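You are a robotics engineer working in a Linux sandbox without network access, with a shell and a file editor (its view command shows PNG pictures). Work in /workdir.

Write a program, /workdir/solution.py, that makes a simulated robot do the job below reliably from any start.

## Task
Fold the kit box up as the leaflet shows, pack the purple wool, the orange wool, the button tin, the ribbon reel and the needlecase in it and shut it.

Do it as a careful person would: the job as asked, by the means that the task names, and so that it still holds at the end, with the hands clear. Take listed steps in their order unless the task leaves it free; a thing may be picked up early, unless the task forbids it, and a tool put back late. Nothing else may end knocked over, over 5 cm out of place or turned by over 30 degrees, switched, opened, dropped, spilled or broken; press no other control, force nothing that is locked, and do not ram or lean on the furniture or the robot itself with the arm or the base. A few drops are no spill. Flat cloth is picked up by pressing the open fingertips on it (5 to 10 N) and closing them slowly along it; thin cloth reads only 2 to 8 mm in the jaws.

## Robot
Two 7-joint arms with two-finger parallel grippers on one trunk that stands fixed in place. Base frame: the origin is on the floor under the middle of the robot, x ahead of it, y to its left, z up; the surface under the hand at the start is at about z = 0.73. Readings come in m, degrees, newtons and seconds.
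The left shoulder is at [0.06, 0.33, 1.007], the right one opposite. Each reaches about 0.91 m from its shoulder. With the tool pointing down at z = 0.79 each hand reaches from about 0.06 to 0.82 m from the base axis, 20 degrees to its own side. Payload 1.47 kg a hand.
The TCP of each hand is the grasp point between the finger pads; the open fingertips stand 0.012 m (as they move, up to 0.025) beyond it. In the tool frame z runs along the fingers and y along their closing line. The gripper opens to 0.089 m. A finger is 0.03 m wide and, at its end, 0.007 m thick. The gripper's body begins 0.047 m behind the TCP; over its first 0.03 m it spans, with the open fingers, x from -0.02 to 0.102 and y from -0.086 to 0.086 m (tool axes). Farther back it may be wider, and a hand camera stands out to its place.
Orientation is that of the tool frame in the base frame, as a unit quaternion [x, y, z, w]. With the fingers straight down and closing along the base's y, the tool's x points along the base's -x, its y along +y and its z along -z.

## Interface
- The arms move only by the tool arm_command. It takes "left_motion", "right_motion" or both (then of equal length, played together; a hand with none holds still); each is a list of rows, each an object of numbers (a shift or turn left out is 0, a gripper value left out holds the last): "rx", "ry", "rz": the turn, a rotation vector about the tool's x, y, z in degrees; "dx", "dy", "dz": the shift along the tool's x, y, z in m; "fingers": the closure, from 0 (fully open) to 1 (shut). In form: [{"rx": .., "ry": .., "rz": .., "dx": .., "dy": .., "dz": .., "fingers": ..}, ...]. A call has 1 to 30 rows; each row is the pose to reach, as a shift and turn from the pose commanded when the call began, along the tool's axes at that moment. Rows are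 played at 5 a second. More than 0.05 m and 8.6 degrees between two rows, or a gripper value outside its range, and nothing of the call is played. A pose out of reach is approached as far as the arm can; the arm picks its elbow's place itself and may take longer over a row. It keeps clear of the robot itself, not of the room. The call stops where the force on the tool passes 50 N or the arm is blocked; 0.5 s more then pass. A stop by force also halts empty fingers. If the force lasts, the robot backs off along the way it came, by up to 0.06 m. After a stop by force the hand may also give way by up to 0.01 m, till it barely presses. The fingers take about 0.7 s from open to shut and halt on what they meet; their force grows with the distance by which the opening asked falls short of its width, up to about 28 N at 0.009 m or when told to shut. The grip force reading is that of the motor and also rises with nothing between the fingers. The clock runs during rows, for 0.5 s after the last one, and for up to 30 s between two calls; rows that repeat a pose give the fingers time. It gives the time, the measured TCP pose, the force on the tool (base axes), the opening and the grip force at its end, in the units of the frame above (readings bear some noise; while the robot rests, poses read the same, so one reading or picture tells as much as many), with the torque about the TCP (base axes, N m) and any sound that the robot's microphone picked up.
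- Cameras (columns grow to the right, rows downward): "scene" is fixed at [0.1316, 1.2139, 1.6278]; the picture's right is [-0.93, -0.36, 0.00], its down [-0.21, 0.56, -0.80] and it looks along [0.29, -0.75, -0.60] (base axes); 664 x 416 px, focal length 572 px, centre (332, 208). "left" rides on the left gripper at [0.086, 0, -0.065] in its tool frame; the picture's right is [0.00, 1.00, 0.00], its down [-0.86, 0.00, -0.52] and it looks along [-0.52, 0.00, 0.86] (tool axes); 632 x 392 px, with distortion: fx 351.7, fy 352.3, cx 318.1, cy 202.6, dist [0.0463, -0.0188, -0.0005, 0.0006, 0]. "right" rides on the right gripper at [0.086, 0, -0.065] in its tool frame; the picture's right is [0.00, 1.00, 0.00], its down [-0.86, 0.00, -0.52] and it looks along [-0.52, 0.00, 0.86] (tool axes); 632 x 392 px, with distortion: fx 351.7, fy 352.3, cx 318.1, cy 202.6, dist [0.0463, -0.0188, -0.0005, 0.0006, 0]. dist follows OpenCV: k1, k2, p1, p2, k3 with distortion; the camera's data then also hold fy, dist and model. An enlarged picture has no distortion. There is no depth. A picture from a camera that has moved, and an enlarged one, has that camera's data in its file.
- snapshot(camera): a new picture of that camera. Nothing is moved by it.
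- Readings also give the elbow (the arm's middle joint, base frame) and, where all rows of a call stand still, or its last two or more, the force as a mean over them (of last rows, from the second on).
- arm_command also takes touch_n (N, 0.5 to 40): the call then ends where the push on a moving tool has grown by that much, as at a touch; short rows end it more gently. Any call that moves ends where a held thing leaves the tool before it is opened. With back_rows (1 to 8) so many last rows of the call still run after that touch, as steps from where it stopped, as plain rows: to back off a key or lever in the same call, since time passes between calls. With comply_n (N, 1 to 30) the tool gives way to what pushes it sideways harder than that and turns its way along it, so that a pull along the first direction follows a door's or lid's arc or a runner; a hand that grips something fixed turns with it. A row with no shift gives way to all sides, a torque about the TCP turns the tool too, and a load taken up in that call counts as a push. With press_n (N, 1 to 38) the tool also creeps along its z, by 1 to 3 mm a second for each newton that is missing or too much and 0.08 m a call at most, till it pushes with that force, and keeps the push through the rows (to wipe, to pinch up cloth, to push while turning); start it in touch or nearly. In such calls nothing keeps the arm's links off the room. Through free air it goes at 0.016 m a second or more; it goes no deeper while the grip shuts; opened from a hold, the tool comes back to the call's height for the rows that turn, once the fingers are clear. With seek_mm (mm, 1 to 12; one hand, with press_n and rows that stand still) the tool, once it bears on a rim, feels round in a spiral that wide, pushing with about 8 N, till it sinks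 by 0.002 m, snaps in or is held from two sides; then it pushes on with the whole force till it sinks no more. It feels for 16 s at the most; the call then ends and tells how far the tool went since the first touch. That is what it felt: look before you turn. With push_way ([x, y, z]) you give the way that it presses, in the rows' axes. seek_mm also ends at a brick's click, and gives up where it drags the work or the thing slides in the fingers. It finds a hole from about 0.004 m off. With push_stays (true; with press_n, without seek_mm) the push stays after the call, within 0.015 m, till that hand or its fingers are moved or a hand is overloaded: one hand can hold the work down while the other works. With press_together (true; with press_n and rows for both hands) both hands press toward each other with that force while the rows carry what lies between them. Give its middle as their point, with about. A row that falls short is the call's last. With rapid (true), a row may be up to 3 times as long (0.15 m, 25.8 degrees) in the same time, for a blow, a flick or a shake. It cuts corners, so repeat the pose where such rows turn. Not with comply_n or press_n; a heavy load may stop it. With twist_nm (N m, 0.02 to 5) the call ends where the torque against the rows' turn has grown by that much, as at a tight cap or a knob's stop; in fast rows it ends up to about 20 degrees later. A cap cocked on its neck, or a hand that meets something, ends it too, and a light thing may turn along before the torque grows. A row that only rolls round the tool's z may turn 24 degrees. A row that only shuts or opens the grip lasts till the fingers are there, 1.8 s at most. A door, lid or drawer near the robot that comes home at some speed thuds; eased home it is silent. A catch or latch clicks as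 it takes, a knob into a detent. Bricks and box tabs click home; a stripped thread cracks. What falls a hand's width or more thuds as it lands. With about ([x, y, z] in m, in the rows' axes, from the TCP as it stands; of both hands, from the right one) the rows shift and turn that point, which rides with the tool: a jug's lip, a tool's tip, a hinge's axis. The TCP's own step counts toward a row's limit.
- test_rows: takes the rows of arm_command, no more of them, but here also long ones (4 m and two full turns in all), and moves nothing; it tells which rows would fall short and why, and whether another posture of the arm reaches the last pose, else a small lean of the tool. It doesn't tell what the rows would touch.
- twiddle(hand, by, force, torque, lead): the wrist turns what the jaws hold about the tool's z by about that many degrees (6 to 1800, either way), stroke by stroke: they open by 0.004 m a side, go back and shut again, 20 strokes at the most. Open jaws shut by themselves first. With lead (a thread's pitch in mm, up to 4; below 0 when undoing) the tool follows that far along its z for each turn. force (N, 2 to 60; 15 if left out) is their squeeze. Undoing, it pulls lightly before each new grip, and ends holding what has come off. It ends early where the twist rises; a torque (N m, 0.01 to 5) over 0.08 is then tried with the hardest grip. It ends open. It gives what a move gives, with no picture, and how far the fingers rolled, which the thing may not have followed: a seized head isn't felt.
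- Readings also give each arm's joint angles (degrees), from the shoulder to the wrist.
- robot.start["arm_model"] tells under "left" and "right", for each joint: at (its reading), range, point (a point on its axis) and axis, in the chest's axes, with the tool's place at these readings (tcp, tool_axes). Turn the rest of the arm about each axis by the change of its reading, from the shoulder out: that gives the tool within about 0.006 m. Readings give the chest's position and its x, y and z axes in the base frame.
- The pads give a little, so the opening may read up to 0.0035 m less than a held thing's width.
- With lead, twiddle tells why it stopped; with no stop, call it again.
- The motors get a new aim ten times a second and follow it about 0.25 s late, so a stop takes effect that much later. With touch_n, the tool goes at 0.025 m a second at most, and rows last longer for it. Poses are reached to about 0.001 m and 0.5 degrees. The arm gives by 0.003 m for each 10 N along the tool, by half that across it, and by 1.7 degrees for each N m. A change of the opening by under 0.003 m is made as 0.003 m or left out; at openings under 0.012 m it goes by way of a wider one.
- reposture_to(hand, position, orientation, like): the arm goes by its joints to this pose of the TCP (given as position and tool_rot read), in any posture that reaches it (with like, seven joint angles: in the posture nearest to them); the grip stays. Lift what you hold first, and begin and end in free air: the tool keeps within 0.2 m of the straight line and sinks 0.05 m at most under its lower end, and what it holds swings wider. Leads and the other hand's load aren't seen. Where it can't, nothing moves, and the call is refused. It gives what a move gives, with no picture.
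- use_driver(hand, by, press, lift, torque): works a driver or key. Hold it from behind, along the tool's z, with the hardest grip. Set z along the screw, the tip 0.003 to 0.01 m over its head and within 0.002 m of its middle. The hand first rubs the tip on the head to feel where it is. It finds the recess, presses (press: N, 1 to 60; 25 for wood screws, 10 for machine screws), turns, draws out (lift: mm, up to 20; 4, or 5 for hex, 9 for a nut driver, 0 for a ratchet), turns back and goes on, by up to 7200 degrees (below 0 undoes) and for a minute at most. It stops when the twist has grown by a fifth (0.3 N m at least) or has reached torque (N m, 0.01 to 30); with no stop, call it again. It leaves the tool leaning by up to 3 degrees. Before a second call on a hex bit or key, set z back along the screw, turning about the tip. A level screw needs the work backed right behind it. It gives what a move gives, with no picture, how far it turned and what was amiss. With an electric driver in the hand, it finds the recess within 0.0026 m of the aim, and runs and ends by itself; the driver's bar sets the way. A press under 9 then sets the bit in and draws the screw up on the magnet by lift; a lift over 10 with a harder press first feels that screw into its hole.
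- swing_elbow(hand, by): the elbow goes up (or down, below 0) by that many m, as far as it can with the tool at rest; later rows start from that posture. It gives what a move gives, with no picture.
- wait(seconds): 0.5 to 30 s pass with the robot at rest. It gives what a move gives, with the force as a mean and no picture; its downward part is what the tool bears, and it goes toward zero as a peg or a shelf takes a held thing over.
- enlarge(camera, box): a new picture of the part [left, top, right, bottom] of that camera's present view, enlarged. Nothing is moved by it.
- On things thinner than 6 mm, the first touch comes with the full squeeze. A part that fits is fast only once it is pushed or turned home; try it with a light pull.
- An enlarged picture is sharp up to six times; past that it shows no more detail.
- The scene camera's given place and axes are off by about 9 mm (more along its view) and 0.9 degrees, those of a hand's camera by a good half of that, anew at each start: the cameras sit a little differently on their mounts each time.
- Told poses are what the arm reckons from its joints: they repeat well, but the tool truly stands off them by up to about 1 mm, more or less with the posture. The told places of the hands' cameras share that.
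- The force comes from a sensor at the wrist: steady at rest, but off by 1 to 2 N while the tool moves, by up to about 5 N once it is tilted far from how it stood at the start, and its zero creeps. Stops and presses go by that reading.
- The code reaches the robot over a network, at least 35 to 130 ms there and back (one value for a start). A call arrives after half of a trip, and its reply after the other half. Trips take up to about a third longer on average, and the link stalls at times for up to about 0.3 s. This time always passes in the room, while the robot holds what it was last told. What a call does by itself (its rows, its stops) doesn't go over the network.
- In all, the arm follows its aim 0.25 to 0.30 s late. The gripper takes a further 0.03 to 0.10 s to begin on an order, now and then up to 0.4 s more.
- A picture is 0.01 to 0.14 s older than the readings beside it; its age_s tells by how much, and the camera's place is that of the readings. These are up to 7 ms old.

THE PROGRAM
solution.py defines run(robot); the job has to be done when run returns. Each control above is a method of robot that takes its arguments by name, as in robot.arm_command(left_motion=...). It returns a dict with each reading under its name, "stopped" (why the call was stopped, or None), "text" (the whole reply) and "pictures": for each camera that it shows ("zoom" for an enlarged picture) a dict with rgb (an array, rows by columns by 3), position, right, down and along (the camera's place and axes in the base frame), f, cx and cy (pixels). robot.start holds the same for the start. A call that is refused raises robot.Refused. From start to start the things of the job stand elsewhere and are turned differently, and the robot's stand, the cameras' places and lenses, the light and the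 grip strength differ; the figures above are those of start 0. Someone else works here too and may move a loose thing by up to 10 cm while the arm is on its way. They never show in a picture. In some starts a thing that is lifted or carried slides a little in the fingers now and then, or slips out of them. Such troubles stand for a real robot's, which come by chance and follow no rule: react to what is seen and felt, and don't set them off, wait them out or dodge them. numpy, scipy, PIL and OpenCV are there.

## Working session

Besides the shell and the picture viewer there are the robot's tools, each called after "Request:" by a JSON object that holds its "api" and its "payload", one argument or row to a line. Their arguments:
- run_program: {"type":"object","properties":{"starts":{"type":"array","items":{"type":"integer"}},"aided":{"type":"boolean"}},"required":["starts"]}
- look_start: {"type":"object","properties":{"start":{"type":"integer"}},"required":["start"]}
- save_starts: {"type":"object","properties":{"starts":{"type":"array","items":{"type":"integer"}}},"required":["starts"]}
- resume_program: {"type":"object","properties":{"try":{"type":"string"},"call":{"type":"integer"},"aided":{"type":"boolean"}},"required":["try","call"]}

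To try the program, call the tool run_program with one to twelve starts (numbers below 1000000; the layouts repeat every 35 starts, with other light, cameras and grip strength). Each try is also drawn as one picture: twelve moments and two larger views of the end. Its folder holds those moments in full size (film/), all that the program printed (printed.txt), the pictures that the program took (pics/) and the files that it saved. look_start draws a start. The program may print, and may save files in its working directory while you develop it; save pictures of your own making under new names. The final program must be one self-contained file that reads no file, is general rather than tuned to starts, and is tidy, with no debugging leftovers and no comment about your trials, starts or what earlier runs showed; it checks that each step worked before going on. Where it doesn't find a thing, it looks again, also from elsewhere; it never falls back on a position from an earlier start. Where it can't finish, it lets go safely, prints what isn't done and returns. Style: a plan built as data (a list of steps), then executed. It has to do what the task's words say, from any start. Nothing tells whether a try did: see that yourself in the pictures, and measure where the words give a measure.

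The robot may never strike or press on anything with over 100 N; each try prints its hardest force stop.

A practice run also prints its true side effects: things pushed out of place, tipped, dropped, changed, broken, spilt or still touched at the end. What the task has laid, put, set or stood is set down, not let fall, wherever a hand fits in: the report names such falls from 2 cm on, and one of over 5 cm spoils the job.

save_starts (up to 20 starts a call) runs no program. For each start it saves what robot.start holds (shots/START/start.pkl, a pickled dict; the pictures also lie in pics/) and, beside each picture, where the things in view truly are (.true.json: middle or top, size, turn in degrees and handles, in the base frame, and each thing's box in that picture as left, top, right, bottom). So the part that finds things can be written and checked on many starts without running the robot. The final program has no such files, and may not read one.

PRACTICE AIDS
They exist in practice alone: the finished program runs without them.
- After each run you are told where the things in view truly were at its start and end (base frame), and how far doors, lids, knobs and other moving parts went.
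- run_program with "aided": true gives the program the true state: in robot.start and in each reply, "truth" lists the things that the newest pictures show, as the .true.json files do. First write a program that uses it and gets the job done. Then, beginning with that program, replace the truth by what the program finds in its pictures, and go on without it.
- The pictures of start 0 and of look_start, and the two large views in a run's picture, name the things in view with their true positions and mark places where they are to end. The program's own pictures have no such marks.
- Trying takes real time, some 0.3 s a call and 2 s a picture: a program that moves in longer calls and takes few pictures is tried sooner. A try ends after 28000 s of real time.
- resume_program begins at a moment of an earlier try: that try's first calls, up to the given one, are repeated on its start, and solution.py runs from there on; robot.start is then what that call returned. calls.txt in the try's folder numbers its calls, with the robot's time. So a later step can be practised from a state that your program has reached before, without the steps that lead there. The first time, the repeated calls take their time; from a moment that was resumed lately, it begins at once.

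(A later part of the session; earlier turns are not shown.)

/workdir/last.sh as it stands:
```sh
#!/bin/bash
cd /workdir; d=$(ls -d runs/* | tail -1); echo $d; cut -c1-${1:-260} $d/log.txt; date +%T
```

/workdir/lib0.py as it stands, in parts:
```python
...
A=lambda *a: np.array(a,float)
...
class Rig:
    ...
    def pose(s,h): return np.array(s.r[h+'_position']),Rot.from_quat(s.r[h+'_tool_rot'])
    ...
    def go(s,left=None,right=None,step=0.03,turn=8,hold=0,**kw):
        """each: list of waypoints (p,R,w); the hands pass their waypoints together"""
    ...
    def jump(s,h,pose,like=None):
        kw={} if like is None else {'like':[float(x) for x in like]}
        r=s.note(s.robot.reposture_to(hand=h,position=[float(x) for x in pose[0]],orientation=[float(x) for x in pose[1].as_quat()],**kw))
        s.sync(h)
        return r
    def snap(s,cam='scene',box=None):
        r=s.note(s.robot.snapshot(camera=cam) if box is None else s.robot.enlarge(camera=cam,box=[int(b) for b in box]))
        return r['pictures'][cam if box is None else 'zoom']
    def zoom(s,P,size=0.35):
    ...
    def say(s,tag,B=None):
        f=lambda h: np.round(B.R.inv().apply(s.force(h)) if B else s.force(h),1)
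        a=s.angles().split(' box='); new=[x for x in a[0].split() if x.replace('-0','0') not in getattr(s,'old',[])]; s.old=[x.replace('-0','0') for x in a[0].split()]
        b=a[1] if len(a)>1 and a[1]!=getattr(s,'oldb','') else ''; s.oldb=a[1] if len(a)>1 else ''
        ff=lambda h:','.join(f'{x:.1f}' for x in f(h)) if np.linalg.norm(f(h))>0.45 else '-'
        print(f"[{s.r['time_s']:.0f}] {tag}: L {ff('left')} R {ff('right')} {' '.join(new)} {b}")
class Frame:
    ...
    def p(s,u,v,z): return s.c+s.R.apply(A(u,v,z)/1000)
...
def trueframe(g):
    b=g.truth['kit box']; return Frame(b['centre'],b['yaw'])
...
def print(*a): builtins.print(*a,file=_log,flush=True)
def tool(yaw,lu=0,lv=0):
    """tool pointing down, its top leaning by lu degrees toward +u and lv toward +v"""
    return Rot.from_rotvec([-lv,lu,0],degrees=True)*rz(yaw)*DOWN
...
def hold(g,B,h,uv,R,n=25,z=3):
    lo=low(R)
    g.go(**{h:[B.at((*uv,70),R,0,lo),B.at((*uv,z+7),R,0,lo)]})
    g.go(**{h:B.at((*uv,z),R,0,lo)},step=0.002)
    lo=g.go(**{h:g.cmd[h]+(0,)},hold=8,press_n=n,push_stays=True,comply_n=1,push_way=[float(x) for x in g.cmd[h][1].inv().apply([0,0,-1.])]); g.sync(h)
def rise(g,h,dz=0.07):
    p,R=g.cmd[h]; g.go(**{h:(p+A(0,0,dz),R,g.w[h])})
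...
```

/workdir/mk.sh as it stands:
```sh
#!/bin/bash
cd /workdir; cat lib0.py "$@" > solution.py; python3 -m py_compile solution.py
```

View /workdir/start0/pics/000_scene.png

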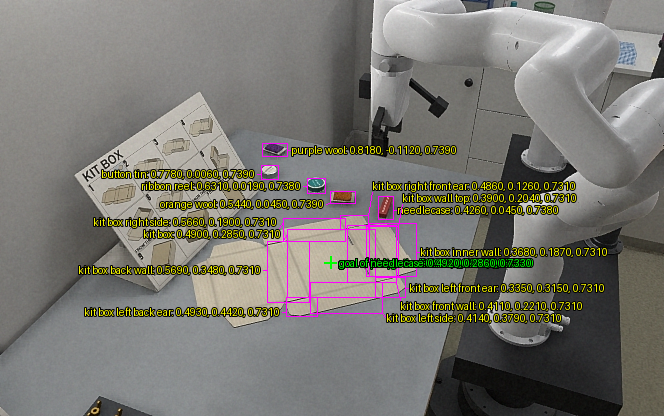

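```bash
cd /workdir; ls pics runs; ./last.sh; cat geo.py rect.py
```

```text
pics:
a.png
all0.png
all1.png
all2.png
b.png
m.png
rect.png

runs:
003_start6
004_start6
005_start8
006_start8
007_start8
008_start8
009_start8
010_start8
011_start8
012_start8
013_start8
014_start8
015_start8
016_start8
017_start8
018_start8
019_start8
020_start8
runs/020_start8
[5] press: L -2.0,0.0,7.5 R - BW=0 FW=-0 LBE=0 LFE=-0 LS=0 L=-0 RBE=0 RS=0 WT=-0 [0.447, 0.132, 0.731] 24.0 tilt 0
STOP stopped in row 4 (left hand): the held thing left the tool; the commanded pose is now the measured one
[6] moved: L 0.2,-0.9,1.9 R - RFE=0 [0.444, 0.136, 0.731] 23.0 tilt 0
[8] up: L - R -  [0.444, 0.136, 0.732] 23.0 tilt 0
[20] hold: L - R -1.3,-1.9,20.4 IW=-0 LFE=0 [0.445, 0.137, 0.731] 23.0 tilt 0
[26] edge: L 9.1,0.7,0.0 R -0.3,-0.5,25.0 RFE=0 RS=1 [0.444, 0.137, 0.731] 23.0 tilt 0
[30] arc 50: L - R -0.7,-0.2,25.0 RS=0 [0.443, 0.137, 0.731] 23.0 tilt 0
[31] arc 70: L - R -0.7,-0.3,24.9  
[33] arc 90: L - R -0.7,-0.4,25.1  
[34] arc 110: L - R -0.5,-0.2,24.9  
[36] arc 130: L - R -0.7,-0.4,25.0  
[37] arc 150: L - R -0.5,-0.3,25.0  
[38] arc 160: L - R -0.6,-0.4,25.0  
[39] arc 170: L - R -0.7,-0.4,25.1  
[40] arc 178: L - R -0.7,-0.2,25.0  
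[43] released: L - R -0.6,-0.2,25.0  
[52] hold: L -3.1,1.1,21.1 R - L=-0 RLW=0 [0.443, 0.134, 0.731] 23.0 tilt 0
[56] edge: L -0.2,-0.6,23.8 R -13.3,-6.5,11.3 LBE=0 
[60] arc 50: L 0.2,1.0,24.7 R -  [0.444, 0.135, 0.731] 23.0 tilt 0
[62] arc 70: L 0.3,1.0,24.6 R -  
[64] arc 90: L 0.3,1.0,24.7 R -  
[65] arc 110: L 0.3,1.1,24.6 R - WT=-0 
[66] arc 130: L 0.3,1.1,24.6 R -  
[68] arc 150: L 0.3,1.0,24.6 R -  
[69] arc 160: L 0.3,1.0,24.6 R -  
[70] arc 170: L 0.3,1.0,24.5 R - IW=-0 
[71] arc 178: L 0.3,1.1,24.5 R -  
[74] released: L 0.3,1.1,24.6 R - L=-0 RLW=0 
11:01:14
import json,numpy as np,glob,collections
acc=collections.defaultdict(list); leaf=[]
for s in range(35):
    T={}
    for f in glob.glob(f'shots/{s}/pics/*.true.json'):
        for t in json.load(open(f))['things']: T[t['name']]=t
    b=T['kit box']; c=np.array(b['centre']); y=np.radians(b['yaw'])
    # refine yaw with left/right or front/back pivots
    R=np.array([[np.cos(y),np.sin(y),0],[-np.sin(y),np.cos(y),0],[0,0,1]])
    for n,t in T.items():
        if 'moves' in t:
            acc[n].append(np.r_[R@(t['centre']-c),R@(t['pivot']-c),R@t['axis'],R@(t['handles'][0]-c) if 'handles' in t else [0,0,0]])
        elif n=='kit box inside': acc[n].append(np.r_[R@(t['top']-c),np.zeros(9)])
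    print(s,b['centre'],b['yaw'],[ (n,T[n].get('centre'),T[n].get('size'),T[n].get('yaw')) for n in T if 'kit' not in n and n not in('purple wool','orange wool','button tin','ribbon reel','needlecase')], [T[n]['size'] for n in('purple wool','orange wool','button tin','ribbon reel','needlecase')] if s<3 else '')
np.set_printoptions(precision=1,suppress=True,linewidth=200)
for n,a in acc.items(): print(f'{n:28s}',len(a),np.mean(a,0)*1000)
import json,numpy as np,cv2
def proj(cam,P):
    d=P-np.array(cam['position']); x=d@np.array(cam['right']); y=d@np.array(cam['down']); z=d@np.array(cam['along'])
    x=x/z;y=y/z
    if 'dist' in cam:
        k1,k2,p1,p2,k3=cam['dist']; r=x*x+y*y; g=1+k1*r+k2*r*r+k3*r**3
        x,y=x*g+2*p1*x*y+p2*(r+2*x*x),y*g+p1*(r+2*y*y)+2*p2*x*y
    return np.stack([cam['f']*x+cam['cx'],cam.get('fy',cam['f'])*y+cam['cy']],-1)
if __name__=='__main__':
    d='runs/004_start6/pics/'
    c=np.array([0.567,0.165]);y=np.radians(125)
    sc=3000
    u,v=np.meshgrid(np.arange(-0.17,0.17,1/sc),np.arange(0.33,-0.2,-1/sc))
    P=np.stack([c[0]+u*np.cos(y)-v*np.sin(y),c[1]+u*np.sin(y)+v*np.cos(y),u*0+0.733],-1)
    out=np.zeros(u.shape+(3,));W=np.zeros(u.shape)
    for n in ['012_zoom','013_zoom','014_zoom','015_zoom']:
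        cam=json.load(open(d+n+'.json')); im=cv2.imread(d+n+'.png'); q=proj(cam,P).astype(np.float32)-0.5
        w=cv2.remap(np.ones(im.shape[:2],np.float32),q[...,0],q[...,1],1)
        out+=cv2.remap(im,q[...,0],q[...,1],cv2.INTER_LINEAR); W+=w
    out=(out/np.maximum(W,1e-3)[...,None]).clip(0,255).astype(np.uint8)
    for a in range(-160,170,20):
        x=int((a/1000+0.17)*sc); cv2.line(out,(x,0),(x,12),(0,0,255),1); cv2.putText(out,str(a),(x-12,26),0,0.4,(0,255,255),1)
    for a in range(-200,330,20):
        x=int((0.33-a/1000)*sc); cv2.line(out,(0,x),(12,x),(0,0,255),1); cv2.putText(out,str(a),(14,x+4),0,0.4,(0,255,255),1)
    cv2.imwrite('pics/rect.png',out)
    g=out.astype(float); m=((g[...,2]-g[...,0])>5).astype(np.uint8)
    m=cv2.morphologyEx(m,cv2.MORPH_OPEN,np.ones((3,3)))
    cs,_=cv2.findContours(m,cv2.RETR_LIST,cv2.CHAIN_APPROX_NONE)
    for cc in sorted(cs,key=cv2.contourArea)[::-1][:3]:
        p=cv2.approxPolyDP(cc,2.0,True)[:,0]
        print([(round(x/3-170,1),round(330-yy/3,1)) for x,yy in p.tolist()])
```

```bash
cd /workdir; ls runs/003_start6/pics runs/004_start6/pics; ./mont.py 2>/dev/null; python3 mont.py 003 2 700; cp pics/m.png pics/m1.png; python3 mont.py 004 3 500
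```

```text
runs/003_start6/pics:
000_left.json
000_left.png
000_right.json
000_right.png
000_scene.json
000_scene.png
001_zoom.json
001_zoom.png
003_left.json
003_left.png
004_zoom.json
004_zoom.png
005_zoom.json
005_zoom.png
006_zoom.json
006_zoom.png
007_zoom.json
007_zoom.png
008_scene.json
008_scene.png

runs/004_start6/pics:
000_left.json
000_left.png
000_right.json
000_right.png
000_scene.json
000_scene.png
002_left.json
002_left.png
003_zoom.json
003_zoom.png
004_zoom.json
004_zoom.png
005_zoom.json
005_zoom.png
006_zoom.json
006_zoom.png
008_left.json
008_left.png
011_left.json
011_left.png
012_zoom.json
012_zoom.png
013_zoom.json
013_zoom.png
014_zoom.json
014_zoom.png
015_zoom.json
015_zoom.png
/workdir/runs/003_start6 7
/workdir/runs/004_start6 11
```

View /workdir/pics/m.png

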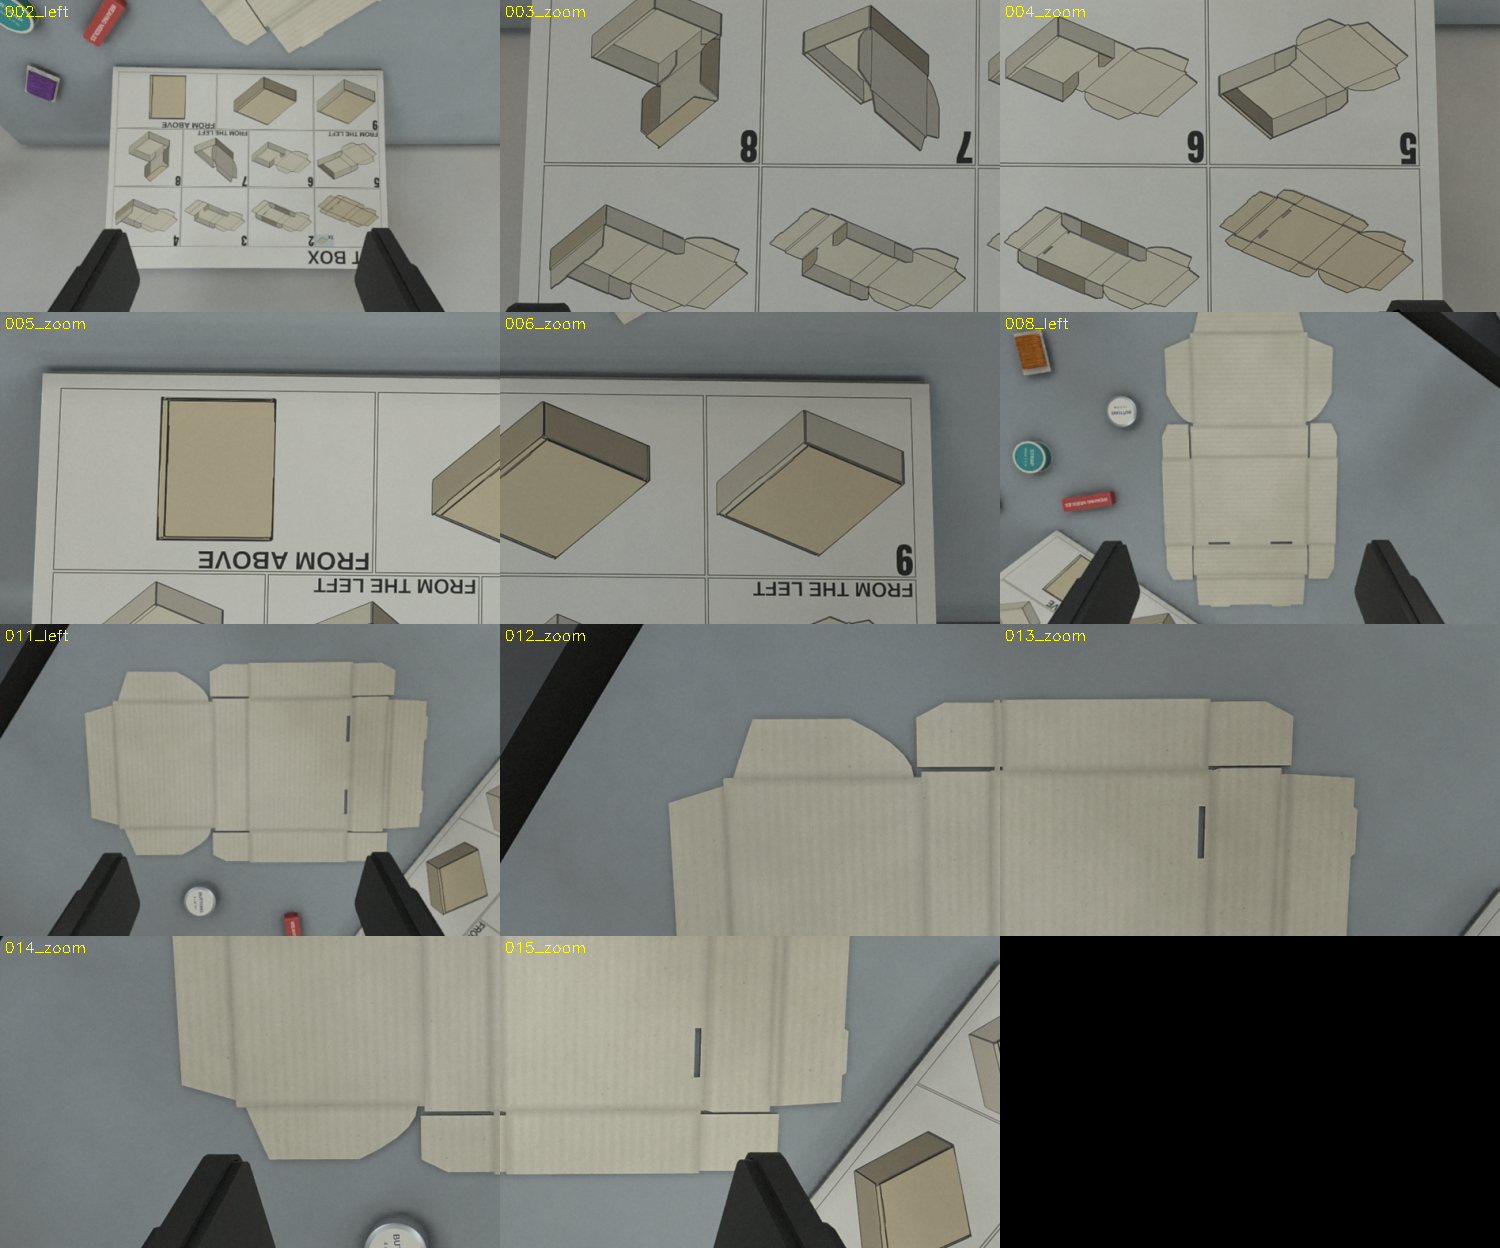

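View /workdir/pics/rect.png

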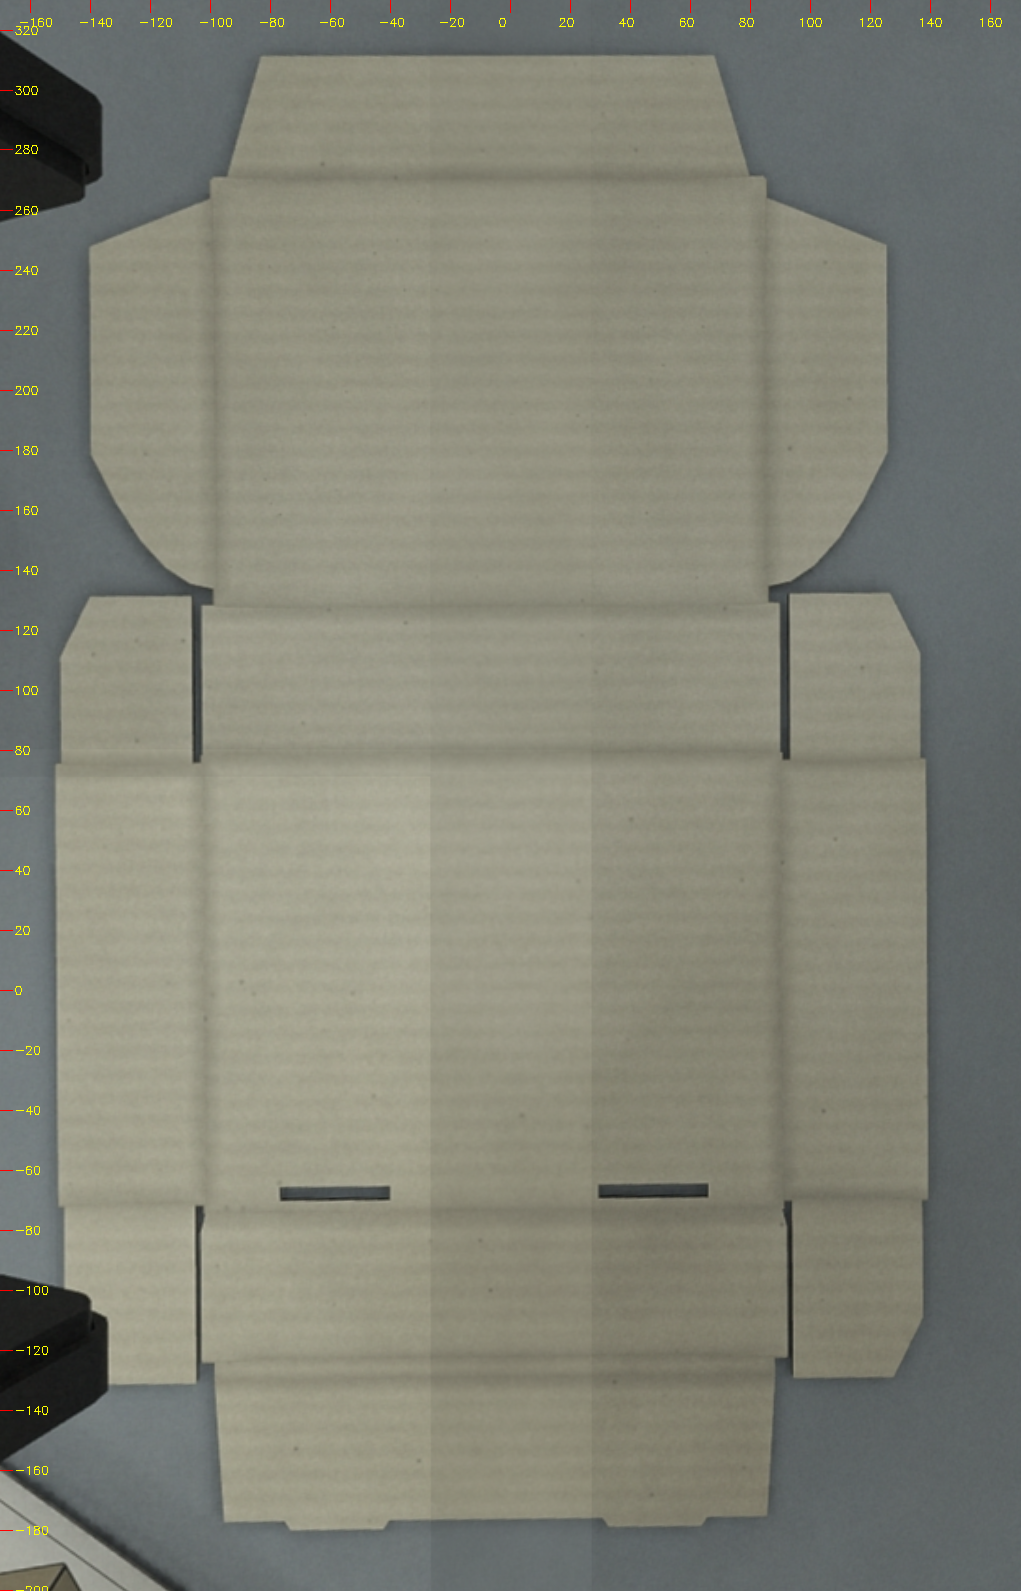

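```bash
cd /workdir; ls runs/020_start8 runs/018_start8; for r in 016 017 018 019; do echo == $r; cut -c1-150 runs/${r}_start8/log.txt | head -24; done; python3 - <<'E'
import json,glob
for s in range(35):
    T={}
    for f in glob.glob(f'shots/{s}/pics/*.true.json'):
        for t in json.load(open(f))['things']: T[t['name']]=t
    b=T['kit box']
    print(s,b['centre'][:2],b['yaw'],[tuple(round(x*100) for x in T[n]['centre'][:2]) for n in('purple wool','orange wool','button tin','ribbon reel','needlecase') if n in T])
E
```

```text
runs/018_start8:
calls.txt
film
film.png
log.txt
pics
printed.txt
solution.py

runs/020_start8:
calls.txt
film
film.png
log.txt
pics
printed.txt
solution.py
== 016
pad 3 touch z 0.2
  dz -0.5 tip [144.6   0.9   0.8] F [ 7.3 -1.7 -0.2] 4.4 7.7 11.0
  dz 0.5 tip [144.    0.1   2.1] F [ 6.6 -1.9 -0.4] 4.7 8.5 11.8
  dz 1.2 tip [141.1  -0.4   2.8] F [ 4.9 -0.2  0.2] -0.0 -0.0 -0.0
  dz 2.0 tip [140.2   0.5   3. ] F [ 0.8 -0.2  1.4] -0.0 -0.0 -0.0
pad 10 touch z 1.3
  dz -0.5 tip [144.5   0.1   1.5] F [ 5.  -0.6  0. ] 2.6 6.0 9.5
  dz 0.5 tip [144.4   0.2   2.6] F [ 4.7 -0.5 -0.3] 3.8 6.9 -0.0
  dz 1.2 tip [141.7  -0.5   3.5] F [1.8 0.5 2. ] -0.0 -0.0 -0.0
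  dz 2.0 tip [141.7  -0.5   3.6] F [0.6 0.1 1.3] -0.0 -0.0 -0.0
side 0 touch z 0.2
  dz -0.5 tip [145.6  -0.    0.4] F [ 8.8 -1.3  0.5] 3.5 6.2 9.1
  dz 0.5 tip [144.6  -0.4   1.8] F [ 6.1 -0.9 -0.1] 4.9 7.7 -0.0
  dz 1.2 tip [145.   -0.8   3.2] F [ 5.7 -0.7  0. ] 4.4 0.3 0.3
  dz 2.0 tip [144.8  -0.1   3.6] F [ 4.7 -0.8  0. ] 4.1 0.5 0.5
side -6 touch z 0.1
  dz -0.5 tip [145.2   0.3   1.3] F [ 8.2 -1.3  0.2] 5.4 8.0 10.8
  dz 0.5 tip [144.7   0.4   2.7] F [ 7.6 -0.8  0. ] 5.1 8.7 11.7
  dz 1.2 tip [144.4   0.2   2.5] F [ 6.5 -0.8  0. ] 4.3 7.7 10.7
  dz 2.0 tip [144.5   0.4   2.9] F [ 6.  -0.4  0.3] 4.0 7.1 -0.0
== 017
touch z 0.42124183335190424
[13] edge: L 8.8,-0.5,-0.1 R 0.3,-1.0,22.9 BW=0 FW=0 LBE=0 LFE=0 LS=0 RBE=0 RFE=-0 RS=1 WT=-0 [0.447, 0.133, 0.731] 24.0 tilt 0
[17] arc: L 7.9,0.1,1.8 R -1.1,-1.5,23.2 RS=44 [0.446, 0.133, 0.731] 24.0 tilt 0
[19] 115 37: L 7.4,1.8,4.3 R -1.2,-1.4,23.4 RS=56 
[20] 106 40: L 6.8,1.8,7.4 R -1.1,-1.3,23.2 RS=67 
[22] 99 38: L 7.5,3.9,13.2 R -1.3,-1.3,23.2 RS=74 
SHORT left 0.0243 []
== 018
touch z 0.42124183335190424
[13] edge: L 8.8,-0.5,-0.1 R 0.3,-1.0,22.9 BW=0 FW=0 LBE=0 LFE=0 LS=0 RBE=0 RFE=-0 RS=1 WT=-0 [0.447, 0.133, 0.731] 24.0 tilt 0
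[17] arc: L 7.9,0.1,1.8 R -1.1,-1.5,23.2 RS=44 [0.446, 0.133, 0.731] 24.0 tilt 0
[18] arc 60: L - R -1.0,-1.3,23.2 RS=18 
[20] arc 70: L - R -0.9,-1.1,23.2  
[21] arc 80: L - R -1.1,-1.2,23.1  
[22] arc 90: L 6.0,-0.6,-1.0 R -3.5,-1.9,23.6  
[24] arc 100: L 11.6,-0.5,0.0 R -6.1,-3.2,22.4  
[26] released: L - R -1.7,-1.1,21.3  
SHORT right 0.2557 ['right hand out of reach, approached as far as the arm can: row 3 (row 3: the arm would meet the other arm; short by 0.009 m and 0
== 019
touch z 0.42124183335190424
[13] edge: L 8.8,-0.5,-0.1 R 0.3,-1.0,22.9 BW=0 FW=0 LBE=0 LFE=0 LS=0 RBE=0 RFE=-0 RS=1 WT=-0 [0.447, 0.133, 0.731] 24.0 tilt 0
[18] arc: L 8.1,1.9,7.7 R -1.1,-1.3,23.2 RS=65 [0.446, 0.133, 0.731] 24.0 tilt 0
[20] released: L - R -1.2,-1.2,23.1 RS=30 
[23] right away: L - R - IW=-0 RLW=-0 [0.445, 0.13, 0.731] 24.0 tilt 0
[31] fold 90: L 0.9,0.1,4.7 R - RS=90 [0.446, 0.13, 0.731] 24.0 tilt 0
[0.07, 0.21, 0.0]
[33] back: L -0.9,0.6,4.5 R - RS=64 [0.444, 0.131, 0.731] 24.0 tilt 0
[-0.08, 0.11, 0.01]
[36] released: L - R - RS=45 [0.439, 0.129, 0.732] 24.0 tilt 0
[42] fold 105: L -0.1,0.0,2.1 R - RS=104 [0.439, 0.128, 0.732] 24.0 tilt 0
[-0.08, 0.12, -0.06]
[45] back: L -0.1,0.5,2.4 R - RS=80 [0.439, 0.13, 0.732] 24.0 tilt 0
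[-0.03, 0.06, -0.06]
[47] released: L - R - RS=53 [0.432, 0.127, 0.732] 23.0 tilt 0
[54] fold 120: L -0.2,0.1,1.7 R - LS=0 RS=120 [0.432, 0.128, 0.732] 23.0 tilt 0
[-0.12, 0.13, -0.03]
[56] back: L -0.2,0.6,2.0 R - RLW=0 RS=95 [0.432, 0.128, 0.731] 23.0 tilt 0
[-0.03, 0.08, -0.07]
[58] released: L - R - RS=62 [0.421, 0.125, 0.732] 22.0 tilt 0
[65] fold 135: L 0.1,-0.0,1.8 R - LS=0 RS=134 [0.421, 0.126, 0.732] 22.0 tilt 0
[-0.17, 0.12, -0.02]
[67] back: L -0.7,-0.6,2.8 R - RS=110 
[0.15, 0.17, 0.05]
0 [0.49, 0.285] -51.0 [(82, -11), (54, 4), (78, 1), (63, 2), (43, 4)]
1 [0.582, 0.168] -1.0 [(72, -17), (59, -18), (70, -8), (86, -7), (44, -3)]
2 [0.525, 0.236] 50.0 [(47, -5), (58, 0), (75, -18), (71, -1), (86, -6)]
3 [0.485, 0.256] 55.0 [(55, -11), (58, 3), (41, 3), (76, -2), (49, 1)]
4 [0.577, 0.223] 38.0 [(56, -4), (49, -12), (88, -9), (68, -6), (74, -20)]
5 [0.647, 0.176] 84.0 [(59, -6), (47, -7), (69, -10), (81, -19), (70, -18)]
6 [0.567, 0.165] 125.0 [(82, -20), (57, -25), (56, -8), (70, -16), (72, -6)]
7 [0.593, 0.212] 26.0 [(71, -20), (54, -16), (80, -7), (67, -5), (80, 1)]
8 [0.447, 0.132] 24.0 [(61, -10), (76, -16), (55, -24), (69, -26), (83, -8)]
9 [0.513, 0.261] 50.0 [(44, 0), (81, -9), (43, -8), (65, -6), (54, -14)]
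10 [0.537, 0.155] 118.0 [(64, -4), (73, -18), (52, -19), (72, -4), (87, -13)]
11 [0.6, 0.235] 82.0 [(63, -18), (76, -2), (62, -7), (75, -15), (46, -5)]
12 [0.512, 0.186] -18.0 [(44, -11), (70, 2), (85, -5), (74, -10), (67, -20)]
13 [0.515, 0.256] 13.0 [(45, -5), (61, -12), (73, -12), (56, 1), (81, -3)]
14 [0.566, 0.161] -26.0 [(46, -8), (62, -23), (54, -13), (75, -9), (84, -15)]
15 [0.485, 0.183] -42.0 [(60, -4), (69, -11), (54, -18), (80, -6), (43, -14)]
16 [0.57, 0.187] 30.0 [(53, -9), (80, -26), (72, -9), (61, -20), (87, -18)]
17 [0.545, 0.271] 17.0 [(48, -5), (71, 2), (61, -5), (49, 4), (81, -5)]
18 [0.557, 0.284] 57.0 [(48, 5), (57, 0), (66, -7), (75, 0), (60, -15)]
19 [0.526, 0.259] 8.0 [(47, 0), (84, 1), (60, -7), (80, -8), (49, -11)]
20 [0.628, 0.161] 56.0 [(45, -14), (59, -12), (70, -13), (82, -11), (72, -26)]
21 [0.438, 0.22] 23.0 [(81, 1), (67, -1), (70, -10), (60, -14), (49, -14)]
22 [0.61, 0.131] -2.0 [(82, -22), (52, -16), (61, -15), (64, -26), (42, -6)]
23 [0.534, 0.175] 84.0 [(84, -18), (49, -12), (75, -19), (67, -16), (58, -13)]
24 [0.486, 0.215] -10.0 [(71, -7), (74, 7), (60, 3), (55, -14), (46, -10)]
25 [0.501, 0.248] 19.0 [(45, -2), (71, 3), (54, -5), (63, -7), (81, -4)]
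26 [0.583, 0.168] 15.0 [(57, -18), (48, -7), (80, -2), (71, -4), (80, -10)]
27 [0.579, 0.219] 31.0 [(55, -5), (62, -20), (40, 2), (70, -5), (61, -11)]
28 [0.594, 0.217] 13.0 [(62, -24), (50, -6), (52, -18), (72, -18), (81, -18)]
29 [0.629, 0.279] 50.0 [(61, 5), (53, -1), (66, -11), (77, -2), (68, -3)]
30 [0.628, 0.341] 18.0 [(50, 12), (67, 3), (54, 0), (78, 3), (70, -6)]
31 [0.542, 0.173] -9.0 [(66, -23), (56, -10), (71, -14), (90, -16), (41, -14)]
32 [0.505, 0.195] 65.0 [(51, -11), (69, -15), (80, -12), (74, 4), (49, -20)]
33 [0.571, 0.225] 9.0 [(68, -17), (65, -2), (60, -18), (89, -7), (45, 2)]
34 [0.585, 0.143] 19.0 [(65, -20), (50, -12), (75, -15), (59, -12), (82, 0)]
```

```bash
cd /workdir; sed -n '/^def feel/,$p' runs/019_start8/solution.py | head -40; echo; sed -n '/^def feel/,$p' runs/018_start8/solution.py | tail -22
```

```text
(no output)
```

```bash
cd /workdir; tail -32 runs/019_start8/solution.py; echo ======; tail -20 runs/018_start8/solution.py; cat runs/019_start8/calls.txt | cut -c1-150 | head -20
```

```text
def run(robot):
    g=Rig(robot); B=trueframe(g)
    Rr=rz(0)*DOWN
    Rl=rz(90)*DOWN
    g.go(left=B.at((160,10,120),Rl),right=B.at((-70,10,100),Rr))
    g.go(right=B.at((-70,10,10),Rr)); g.go(right=B.at((-70,10,3),Rr),step=0.002)
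    g.go(right=B.at((-70,10,3),Rr),hold=8,press_n=22,push_stays=True,comply_n=1); g.sync('right')
    R=ry(3)*Rl; w=80; local=(0,-40,0)
    B=trueframe(g)
    g.go(left=[B.at((152,0,30),R,w,local),B.at((152,0,6),R,w,local)])
    r=g.go(left=B.at((152,0,-5),R,w,local),touch_n=2,step=0.003)
    p,Rm=g.pose('left'); z=B.inv(p+Rm.apply(A(*local)/1000+A(0,0,tipz(w/1000))))[2]; print('touch z',z); z-=1.5
    g.go(left=B.at((138,0,z),R,w,local),hold=1,step=0.004); g.say(f'edge',B)
    L=41.5
    g.go(left=[B.at((96.5+(L-t)*np.cos(t),0,z+(L-t)*np.sin(t)),R,w,local) for t in np.radians(list(range(2,20,2))+list(range(20,76,5)))],hold=1); g.say('arc',B)
    g.go(left=B.at((160,0,55),R,w,local),step=0.008,hold=1); g.say('released',B)
    def wall(a,w,L=23): 
        t=np.radians(a); return B.at((96.5+L*np.cos(t),0,1.5+L*np.sin(t)),ry(90-a)*Rl,w)
    g.go(right=[B.at((-80,0,40),Rr),B.at((-150,-200,150),Rr)]); g.say('right away',B)
    B=trueframe(g)
    now=lambda: g.truth['kit box right side']['now']
    g.go(left=wall(max(45,now()),30,70)); 
    for a in (90,105,120,135,145):
        a0=max(45,now())
        g.go(left=[wall(a0,30),wall(a0,0)],hold=2,step=0.01)
        g.go(left=[wall(x,0) for x in np.linspace(a0,a,8)],hold=2); g.say(f'fold {a}',B); print(g.r['left_moment'])
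        if a==145: g.zoom(B.p(100,0,30))
        g.go(left=[wall(x,0) for x in np.linspace(a,a-25,5)],hold=2); g.say(f'back',B); print(g.r['left_moment'])
        g.go(left=wall(a-25,50),hold=3); g.say('released',B)
        B=trueframe(g)
    g.note(robot.wait(seconds=20)); g.say('wait',B)
    g.zoom(B.p(100,0,30))
======
    L=44
    for a in (60,70,80,90,100):
        g.go(left=[B.at((96.5+L*np.cos(t),0,z+L*np.sin(t)),R,w,local) for t in np.radians([a-5,a])],hold=1); g.say(f'arc {a}',B)
    g.go(left=B.at((110,0,80),R,w,local),step=0.005,hold=1); g.say('released',B)
    def wall(a,w,L=23): 
        t=np.radians(a); return B.at((96.5+L*np.cos(t),0,1.5+L*np.sin(t)),ry(90-a)*Rl,w)
    g.go(right=[B.at((-60,10,100),Rr),B.at((-100,-200,200),Rr)]); g.say('right away',B)
    B=trueframe(g)
    now=lambda: g.truth['kit box right side']['now']
    g.go(left=wall(now(),30,70)); 
    for a in (90,105,120,130,140):
        a0=int(now())
        g.go(left=[wall(a0,30),wall(a0,0)],hold=2,step=0.01)
        g.go(left=[wall(x,0) for x in np.linspace(a0,a,8)],hold=2); g.say(f'fold {a}',B); print(g.r['left_moment'])
        if a==140: g.zoom(B.p(100,0,30))
        g.go(left=[wall(x,0) for x in np.linspace(a,a-25,5)],hold=2); g.say(f'back',B); print(g.r['left_moment'])
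        g.go(left=wall(a-25,50),hold=3); g.say('released',B)
        B=trueframe(g)
    g.note(robot.wait(seconds=20)); g.say('wait',B)
    g.zoom(B.p(100,0,30))
1 3.7 s arm_command
2 5.1 s arm_command
3 6.5 s arm_command
4 8.8 s arm_command
5 10.4 s arm_command
6 11.8 s arm_command
7 13.4 s arm_command
8 18.3 s arm_command
9 20.5 s arm_command
10 23.2 s arm_command
11 25.2 s arm_command
12 28.2 s arm_command
13 30.8 s arm_command
14 32.7 s arm_command
15 36.0 s arm_command
16 38.5 s arm_command
17 42.5 s arm_command
18 44.7 s arm_command
19 47.1 s arm_command
20 49.9 s arm_command
```

```bash
cd /workdir; cat > lib1.py <<'E'
def T(cam,lu=0,lv=0): return tool(cam+180,lu,lv)
def pad(B,uvz,R,w,n):
    """pose that puts the inner tip edge of the finger on side n at uvz"""
    sg=np.sign(R.apply([0,1,0])[:2]@n)
    return B.at(uvz,R,w,(0,sg*w/2,0))
class Crease:
    def __init__(s,B,H,n,L,cam): s.B=B; s.H=A(*H); s.n=A(*n); s.L=L; s.cam=cam
    def at(s,r,z,w=80,lean=0,side=1):
        return pad(s.B,(*(s.H+s.n*r),z),T(s.cam,*(s.n*lean)),w,s.n*side)
def lift(g,h,C,comp=7,amax=70):
    B=C.B; L=C.L
    g.go(**{h:[C.at(L+7,70,80,3),C.at(L+7,7,80,3)]})
    goal=C.at(L+7,-5,80,3)
    g.go(**{h:goal},touch_n=2,step=0.003)
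    z=-5+(g.pose(h)[0][2]-goal[0][2])*1000; print('table',round(z,1)); z-=1.5
    g.go(**{h:C.at(L-comp,z,80,3)},hold=1,step=0.004); g.say('edge',B)
    r=L-comp
    g.go(**{h:[C.at((r-t)*np.cos(t),z+(r-t)*np.sin(t),80,3) for t in np.radians(list(range(2,20,2))+list(range(20,amax+1,5)))]},hold=1); g.say('lifted',B)
    t=np.radians(amax)
    g.go(**{h:[C.at(r*np.cos(t)+12,z+r*np.sin(t)+3,80,3),C.at(L+5,z+r*np.sin(t),80,3)]},step=0.01)
def over(g,h,C,amax=178,stops=()):
    B=C.B; L=C.L; rho=0.75*L
    def arc(a):
        t=np.radians(a); return C.at(rho*np.cos(t)+1.5*np.sin(t),1.5+rho*np.sin(t)-1.5*np.cos(t))
    g.go(**{h:[C.at(L+3,4)]}); g.say('under',B)
    g.go(**{h:[C.at(0.9*L,4),C.at(0.6*L,0.5*L),arc(90)]},step=0.006,hold=1); g.say('90',B)
    a0=90
    for a in list(stops)+[amax]:
        g.go(**{h:[arc(x) for x in np.linspace(a0,a,int((a-a0)/9)+2)[1:]]},hold=1); g.say(f'arc {a}',B); a0=a
    g.go(**{h:[arc(x) for x in np.linspace(amax,80,8)[1:]]+[C.at(15,75)]}); g.say('released',B)
E
cat > e1.py <<'E'
def run(robot):
    g=Rig(robot); B=trueframe(g); t0=time.time()
    g.jump('left',B.at((60,60,150),T(90),80))
    g.jump('right',B.at((0,-60,120),T(-90,0,-25),0))
    hold(g,B,'right',(0,-50),T(-90,0,-25)); g.say('hold',B)
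    B=trueframe(g)
    C=Crease(B,(96.5,0),(1,0),48.5,90)
    lift(g,'left',C); over(g,'left',C,178,(140,155,165,172))
    C=Crease(B,(-96.5,0),(-1,0),48.5,90)
    lift(g,'left',C); over(g,'left',C,170,(140,155))
    g.zoom(B.p(0,0,30),0.45)
    print('real',time.time()-t0)
E
./mk.sh lib1.py e1.py
```

```text
(no output)
```

Request:
{"api": "run_program", "payload": {
  "starts": [8],
  "aided": true
}}

```text
start 8: the program ran to its end; ended at 65 s after 30 calls; force stops 0; side effects: kit box is still touched; picture: runs/021_start8/film.png
truly, at the start (base frame, m): kit box middle [0.447, 0.132, 0.731], turned 24.0 degrees; purple wool middle [0.614, -0.101, 0.739], turned 137.0 degrees; kit box inside top [0.446, 0.134, 0.733], turned 24.0 degrees; orange wool middle [0.764, -0.165, 0.739], turned -13.0 degrees; button tin middle [0.55, -0.238, 0.739], turned 137.0 degrees; ribbon reel middle [0.687, -0.264, 0.738], turned 145.0 degrees; needlecase middle [0.83, -0.079, 0.738], turned 155.0 degrees; kit box front wall middle [0.488, 0.039, 0.731], turned to -0.0 degrees (shut 90.0, open 0.0); kit box wall top middle [0.499, 0.014, 0.731], turned to -0.0 degrees (shut 90.0, open 0.0); kit box left side middle [0.336, 0.083, 0.731], turned to 0.0 degrees (shut 90.0, open 0.0); kit box back wall middle [0.406, 0.225, 0.731], turned to -0.0 degrees (shut 90.0, open 0.0); kit box right side middle [0.558, 0.181, 0.731], turned to 0.0 degrees (shut 90.0, open 0.0); kit box inner wall middle [0.51, -0.011, 0.731], turned to -0.0 degrees (shut 90.0, open 0.0); kit box left front ear middle [0.377, -0.01, 0.731], turned to -0.0 degrees (shut 90.0, open 0.0); kit box right front ear middle [0.599, 0.087, 0.731], turned to -0.0 degrees (shut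 90.0, open 0.0); kit box left back ear middle [0.296, 0.176, 0.731], turned to 0.0 degrees (shut 90.0, open 0.0)
truly, at the end (base frame, m): kit box middle [0.451, 0.133, 0.731], turned 23.0 degrees; purple wool middle [0.614, -0.101, 0.739], turned 137.0 degrees; kit box inside top [0.45, 0.135, 0.733], turned 23.0 degrees; orange wool middle [0.764, -0.165, 0.739], turned -13.0 degrees; button tin middle [0.55, -0.238, 0.739], turned 137.0 degrees; ribbon reel middle [0.687, -0.264, 0.738], turned 145.0 degrees; needlecase middle [0.83, -0.079, 0.738], turned 155.0 degrees; kit box front wall middle [0.491, 0.04, 0.731], turned to 0.0 degrees (shut 90.0, open 0.0); kit box left side middle [0.358, 0.094, 0.756], turned to 79.5 degrees (shut 90.0, open 0.0); kit box wall top middle [0.502, 0.015, 0.732], turned to -0.0 degrees (shut 90.0, open 0.0); kit box right side middle [0.542, 0.173, 0.756], turned to 82.7 degrees (shut 90.0, open 0.0); kit box inner wall middle [0.513, -0.01, 0.732], turned to -0.0 degrees (shut 90.0, open 0.0); kit box right front ear middle [0.588, 0.082, 0.755], turned to -11.7 degrees (shut 90.0, open 0.0); kit box left front ear middle [0.392, -0.002, 0.754], turned to -14.3 degrees (shut 90.0, open 0.0); kit box left back ear middle [0.313, 0.183, 0.754], turned to -14.2 degrees (shut 90.0, open 0.0); kit box back wall middle [0.411, 0.227, 0.732], turned to 0.0 degrees (shut 90.0, open 0.0)
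truly, parts that move: kit box front wall turns from 90 (shut) to 0 (open) degrees: -0 at the start, -0 to -0 on the way, 0 at the end; kit box wall top turns from 90 (shut) to 0 (open) degrees: -0 at the start, -0 to -0 on the way, -0 at the end; kit box left side turns from 90 (shut) to 0 (open) degrees: 0 at the start, 0 to 148.5 on the way, 79.5 at the end; kit box back wall turns from 90 (shut) to 0 (open) degrees: -0 at the start, -0 to 0.1 on the way, 0 at the end; kit box right side turns from 90 (shut) to 0 (open) degrees: 0 at the start, 0 to 147.7 on the way, 82.7 at the end; kit box inner wall turns from 90 (shut) to 0 (open) degrees: -0 at the start, -0 to -0 on the way, -0 at the end; kit box left front ear turns from 90 (shut) to 0 (open) degrees: -0 at the start, -32.8 to -0 on the way, -14.3 at the end; kit box right front ear turns from 90 (shut) to 0 (open) degrees: -0 at the start, -30.1 to -0 on the way, -11.7 at the end
```

```bash
cd /workdir; ./last.sh
```

```text
runs/021_start8
[16] hold: L - R -3.3,-0.5,20.7 BW=0 FW=0 IW=-0 LFE=0 LS=0 RBE=0 RFE=0 RS=0 WT=-0 [0.448, 0.133, 0.731] 24.0 tilt 0
table 0.3
[21] edge: L 9.9,-1.1,0.0 R -3.0,0.4,26.6 RS=1 [0.447, 0.133, 0.731] 24.0 tilt 0
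[25] lifted: L 7.8,1.6,6.2 R -2.6,0.5,25.0 RS=61 [0.447, 0.132, 0.731] 24.0 tilt 0
[28] under: L - R -2.8,0.7,25.3 RS=28 
[32] 90: L 2.8,-0.1,-1.6 R -2.7,0.4,24.9 RS=87 
[34] arc 140: L 1.4,0.6,4.1 R -2.5,0.6,25.0 RS=131 
[35] arc 155: L 5.7,1.4,10.0 R -3.3,0.5,24.9 RBE=-4 RFE=-4 RS=137 
[36] arc 165: L 8.3,1.4,13.4 R -4.2,0.2,25.1 RBE=-14 RFE=-14 RS=142 
[38] arc 172: L 10.2,1.5,14.6 R -3.9,0.3,25.0 RBE=-25 RFE=-25 RS=146 
[38] arc 178: L 11.8,-0.0,16.1 R -4.1,0.3,25.1 RBE=-30 RFE=-30 RS=148 [0.446, 0.132, 0.731] 24.0 tilt 0
[41] released: L - R -3.1,0.6,25.3 RBE=-12 RFE=-12 RS=83 
table 0.3
[46] edge: L -10.9,-0.1,4.7 R -0.5,0.9,23.8 LBE=0 [0.448, 0.133, 0.731] 24.0 tilt 0
[51] lifted: L -12.0,3.6,13.3 R 3.1,0.7,23.2 LS=61 [0.451, 0.134, 0.731] 23.0 tilt 0
[54] under: L - R 2.3,0.6,23.9 LS=27 
[57] 90: L -2.9,-0.0,-1.9 R 2.2,0.5,23.8 LS=85 
[59] arc 140: L -4.8,1.8,5.7 R 3.8,0.7,23.8 LS=131 
[60] arc 155: L -13.5,3.7,15.6 R 7.2,1.7,24.0 LBE=-7 LFE=-7 LS=139 [0.451, 0.133, 0.731] 23.0 tilt 0
[62] arc 170: L -19.6,4.8,22.9 R 7.5,1.6,25.2 LBE=-33 LFE=-33 LS=148 
[64] released: L - R 2.2,0.3,25.4 LBE=-14 LFE=-14 LS=80 
real 56.469630002975464
11:08:48
```

```bash
cd /workdir; cat >> lib1.py <<'E'
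def ear(g,h,B,s,e,cam,gaps=(30,20,14,10),z=22):
    """s: side, e: end"""
    n=A(-s,0)
    at=lambda du,dv,z,w=60: pad(B,(s*(96.5+du),e*(73.3+dv),z),T(cam),w,n)
    g.go(**{h:[at(45,35,80),at(45,35,z)]}); g.say('ear start',B)
    g.go(**{h:[at(-22,35,z)]},step=0.012); g.say('ear a',B)
    g.go(**{h:[at(-35,15,z),at(-35,-15,z)]},step=0.012); g.say('ear b',B)
    g.go(**{h:[at(-30,-30,z,45)]},step=0.012); g.say('ear c',B)
    for w in gaps:
        g.go(**{h:[at(2-w,-30,z,w)]},step=0.012,hold=2); g.say(f'ear {w} {g.r[h+"_opening"]*1000:.1f} {g.r[h+"_finger_force"]}',B)
    g.go(**{h:[at(-35,-25,z,50),at(-35,-25,80,50)]},step=0.012); g.say('ear off',B)
E
cat > e1.py <<'E'
def run(robot):
    g=Rig(robot); B=trueframe(g); t0=time.time()
    g.go(left=B.at((0,50,90),T(90,0,25),0))
    hold(g,B,'left',(0,50),T(90,0,25),30); g.say('hold',B)
    rise(g,'right',0.08)
    B=trueframe(g)
    ear(g,'right',B,1,-1,-90)
    ear(g,'right',B,-1,-1,-90)
    g.zoom(B.p(0,0,30),0.45); g.snap('right'); g.snap('left')
E
./mk.sh lib1.py e1.py
```

```text
(no output)
```

Request:
{"api": "resume_program", "payload": {
  "try": "021_start8",
  "call": 28,
  "aided": true
}}

```text
start 8: the program crashed; ended at 70 s after 5 calls; force stops 0; side effects: kit box is still touched; picture: runs/022_start8/film.png
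truly, at the start (base frame, m): kit box middle [0.447, 0.132, 0.731], turned 24.0 degrees; purple wool middle [0.614, -0.101, 0.739], turned 137.0 degrees; kit box inside top [0.446, 0.134, 0.733], turned 24.0 degrees; orange wool middle [0.764, -0.165, 0.739], turned -13.0 degrees; button tin middle [0.55, -0.238, 0.739], turned 137.0 degrees; ribbon reel middle [0.687, -0.264, 0.738], turned 145.0 degrees; needlecase middle [0.83, -0.079, 0.738], turned 155.0 degrees; kit box front wall middle [0.488, 0.039, 0.731], turned to -0.0 degrees (shut 90.0, open 0.0); kit box wall top middle [0.499, 0.014, 0.731], turned to -0.0 degrees (shut 90.0, open 0.0); kit box left side middle [0.336, 0.083, 0.731], turned to 0.0 degrees (shut 90.0, open 0.0); kit box back wall middle [0.406, 0.225, 0.731], turned to -0.0 degrees (shut 90.0, open 0.0); kit box right side middle [0.558, 0.181, 0.731], turned to 0.0 degrees (shut 90.0, open 0.0); kit box inner wall middle [0.51, -0.011, 0.731], turned to -0.0 degrees (shut 90.0, open 0.0); kit box left front ear middle [0.377, -0.01, 0.731], turned to -0.0 degrees (shut 90.0, open 0.0); kit box right front ear middle [0.599, 0.087, 0.731], turned to -0.0 degrees (shut 90.0, open 0.0); kit box left back ear middle [0.296, 0.176, 0.731], turned to 0.0 degrees (shut 90.0, open 0.0)
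truly, at the end (base frame, m): kit box middle [0.461, 0.142, 0.731], turned 19.0 degrees; purple wool middle [0.614, -0.101, 0.739], turned 137.0 degrees; kit box inside top [0.46, 0.144, 0.733], turned 19.0 degrees; orange wool middle [0.764, -0.165, 0.739], turned -13.0 degrees; button tin middle [0.55, -0.238, 0.739], turned 137.0 degrees; ribbon reel middle [0.687, -0.264, 0.738], turned 145.0 degrees; needlecase middle [0.83, -0.079, 0.738], turned 155.0 degrees; kit box back wall middle [0.428, 0.238, 0.731], turned to 0.2 degrees (shut 90.0, open 0.0); kit box left side middle [0.365, 0.11, 0.756], turned to 79.7 degrees (shut 90.0, open 0.0); kit box front wall middle [0.493, 0.046, 0.732], turned to 0.8 degrees (shut 90.0, open 0.0); kit box left back ear middle [0.327, 0.202, 0.754], turned to -14.2 degrees (shut 90.0, open 0.0); kit box wall top middle [0.502, 0.02, 0.732], turned to -0.0 degrees (shut 90.0, open 0.0); kit box right side middle [0.556, 0.174, 0.756], turned to 82.1 degrees (shut 90.0, open 0.0); kit box left front ear middle [0.391, 0.011, 0.754], turned to -14.2 degrees (shut 90.0, open 0.0); kit box right back ear middle [0.529, 0.271, 0.755], turned to -11.7 degrees (shut 90.0, open 0.0); kit box inner wall middle [0.511, -0.006, 0.733], turned to -0.0 degrees (shut 90.0, open 0.0)
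truly, parts that move: kit box front wall turns from 90 (shut) to 0 (open) degrees: -0 at the start, -0 to 0.8 on the way, 0.8 at the end; kit box wall top turns from 90 (shut) to 0 (open) degrees: -0 at the start, -0 to -0 on the way, -0 at the end; kit box left side turns from 90 (shut) to 0 (open) degrees: 0 at the start, 0 to 148.5 on the way, 79.7 at the end; kit box back wall turns from 90 (shut) to 0 (open) degrees: -0 at the start, -0 to 0.2 on the way, 0.2 at the end; kit box right side turns from 90 (shut) to 0 (open) degrees: 0 at the start, 0 to 147.7 on the way, 82.1 at the end; kit box inner wall turns from 90 (shut) to 0 (open) degrees: -0 at the start, -0 to -0 on the way, -0 at the end; kit box left front ear turns from 90 (shut) to 0 (open) degrees: -0 at the start, -32.8 to -0 on the way, -14.2 at the end; kit box right front ear turns from 90 (shut) to 0 (open) degrees: -0 at the start, -30.1 to -0 on the way, -11.7 at the end
Traceback (most recent call last):
  File "solution.py", line 179, in run
    rise(g,'right',0.08)
    ~~~~^^^^^^^^^^^^^^^^
  File "solution.py", line 123, in rise
    p,R=g.cmd[h]; g.go(**{h:(p+A(0,0,dz),R,g.w[h])})
                  ~~~~^^^^^^^^^^^^^^^^^^^^^^^^^^^^^^
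  File "solution.py", line 68, in go
    return s.rows(out,**kw)
           ~~~~~~^^^^^^^^^^
  File "solution.py", line 49, in rows
    if e>0.02 or "out of reach" in r["text"] or "short" in r["text"]: print('SHORT',h,round(e,4),[l for l in r['text'].split('\n') if 'short' in l or 'reach' in l]); raise RuntimeError('short')
                                                                                                                                                                      ^^^^^^^^^^^^^^^^^^^^^^^^^^^
RuntimeError: short
```

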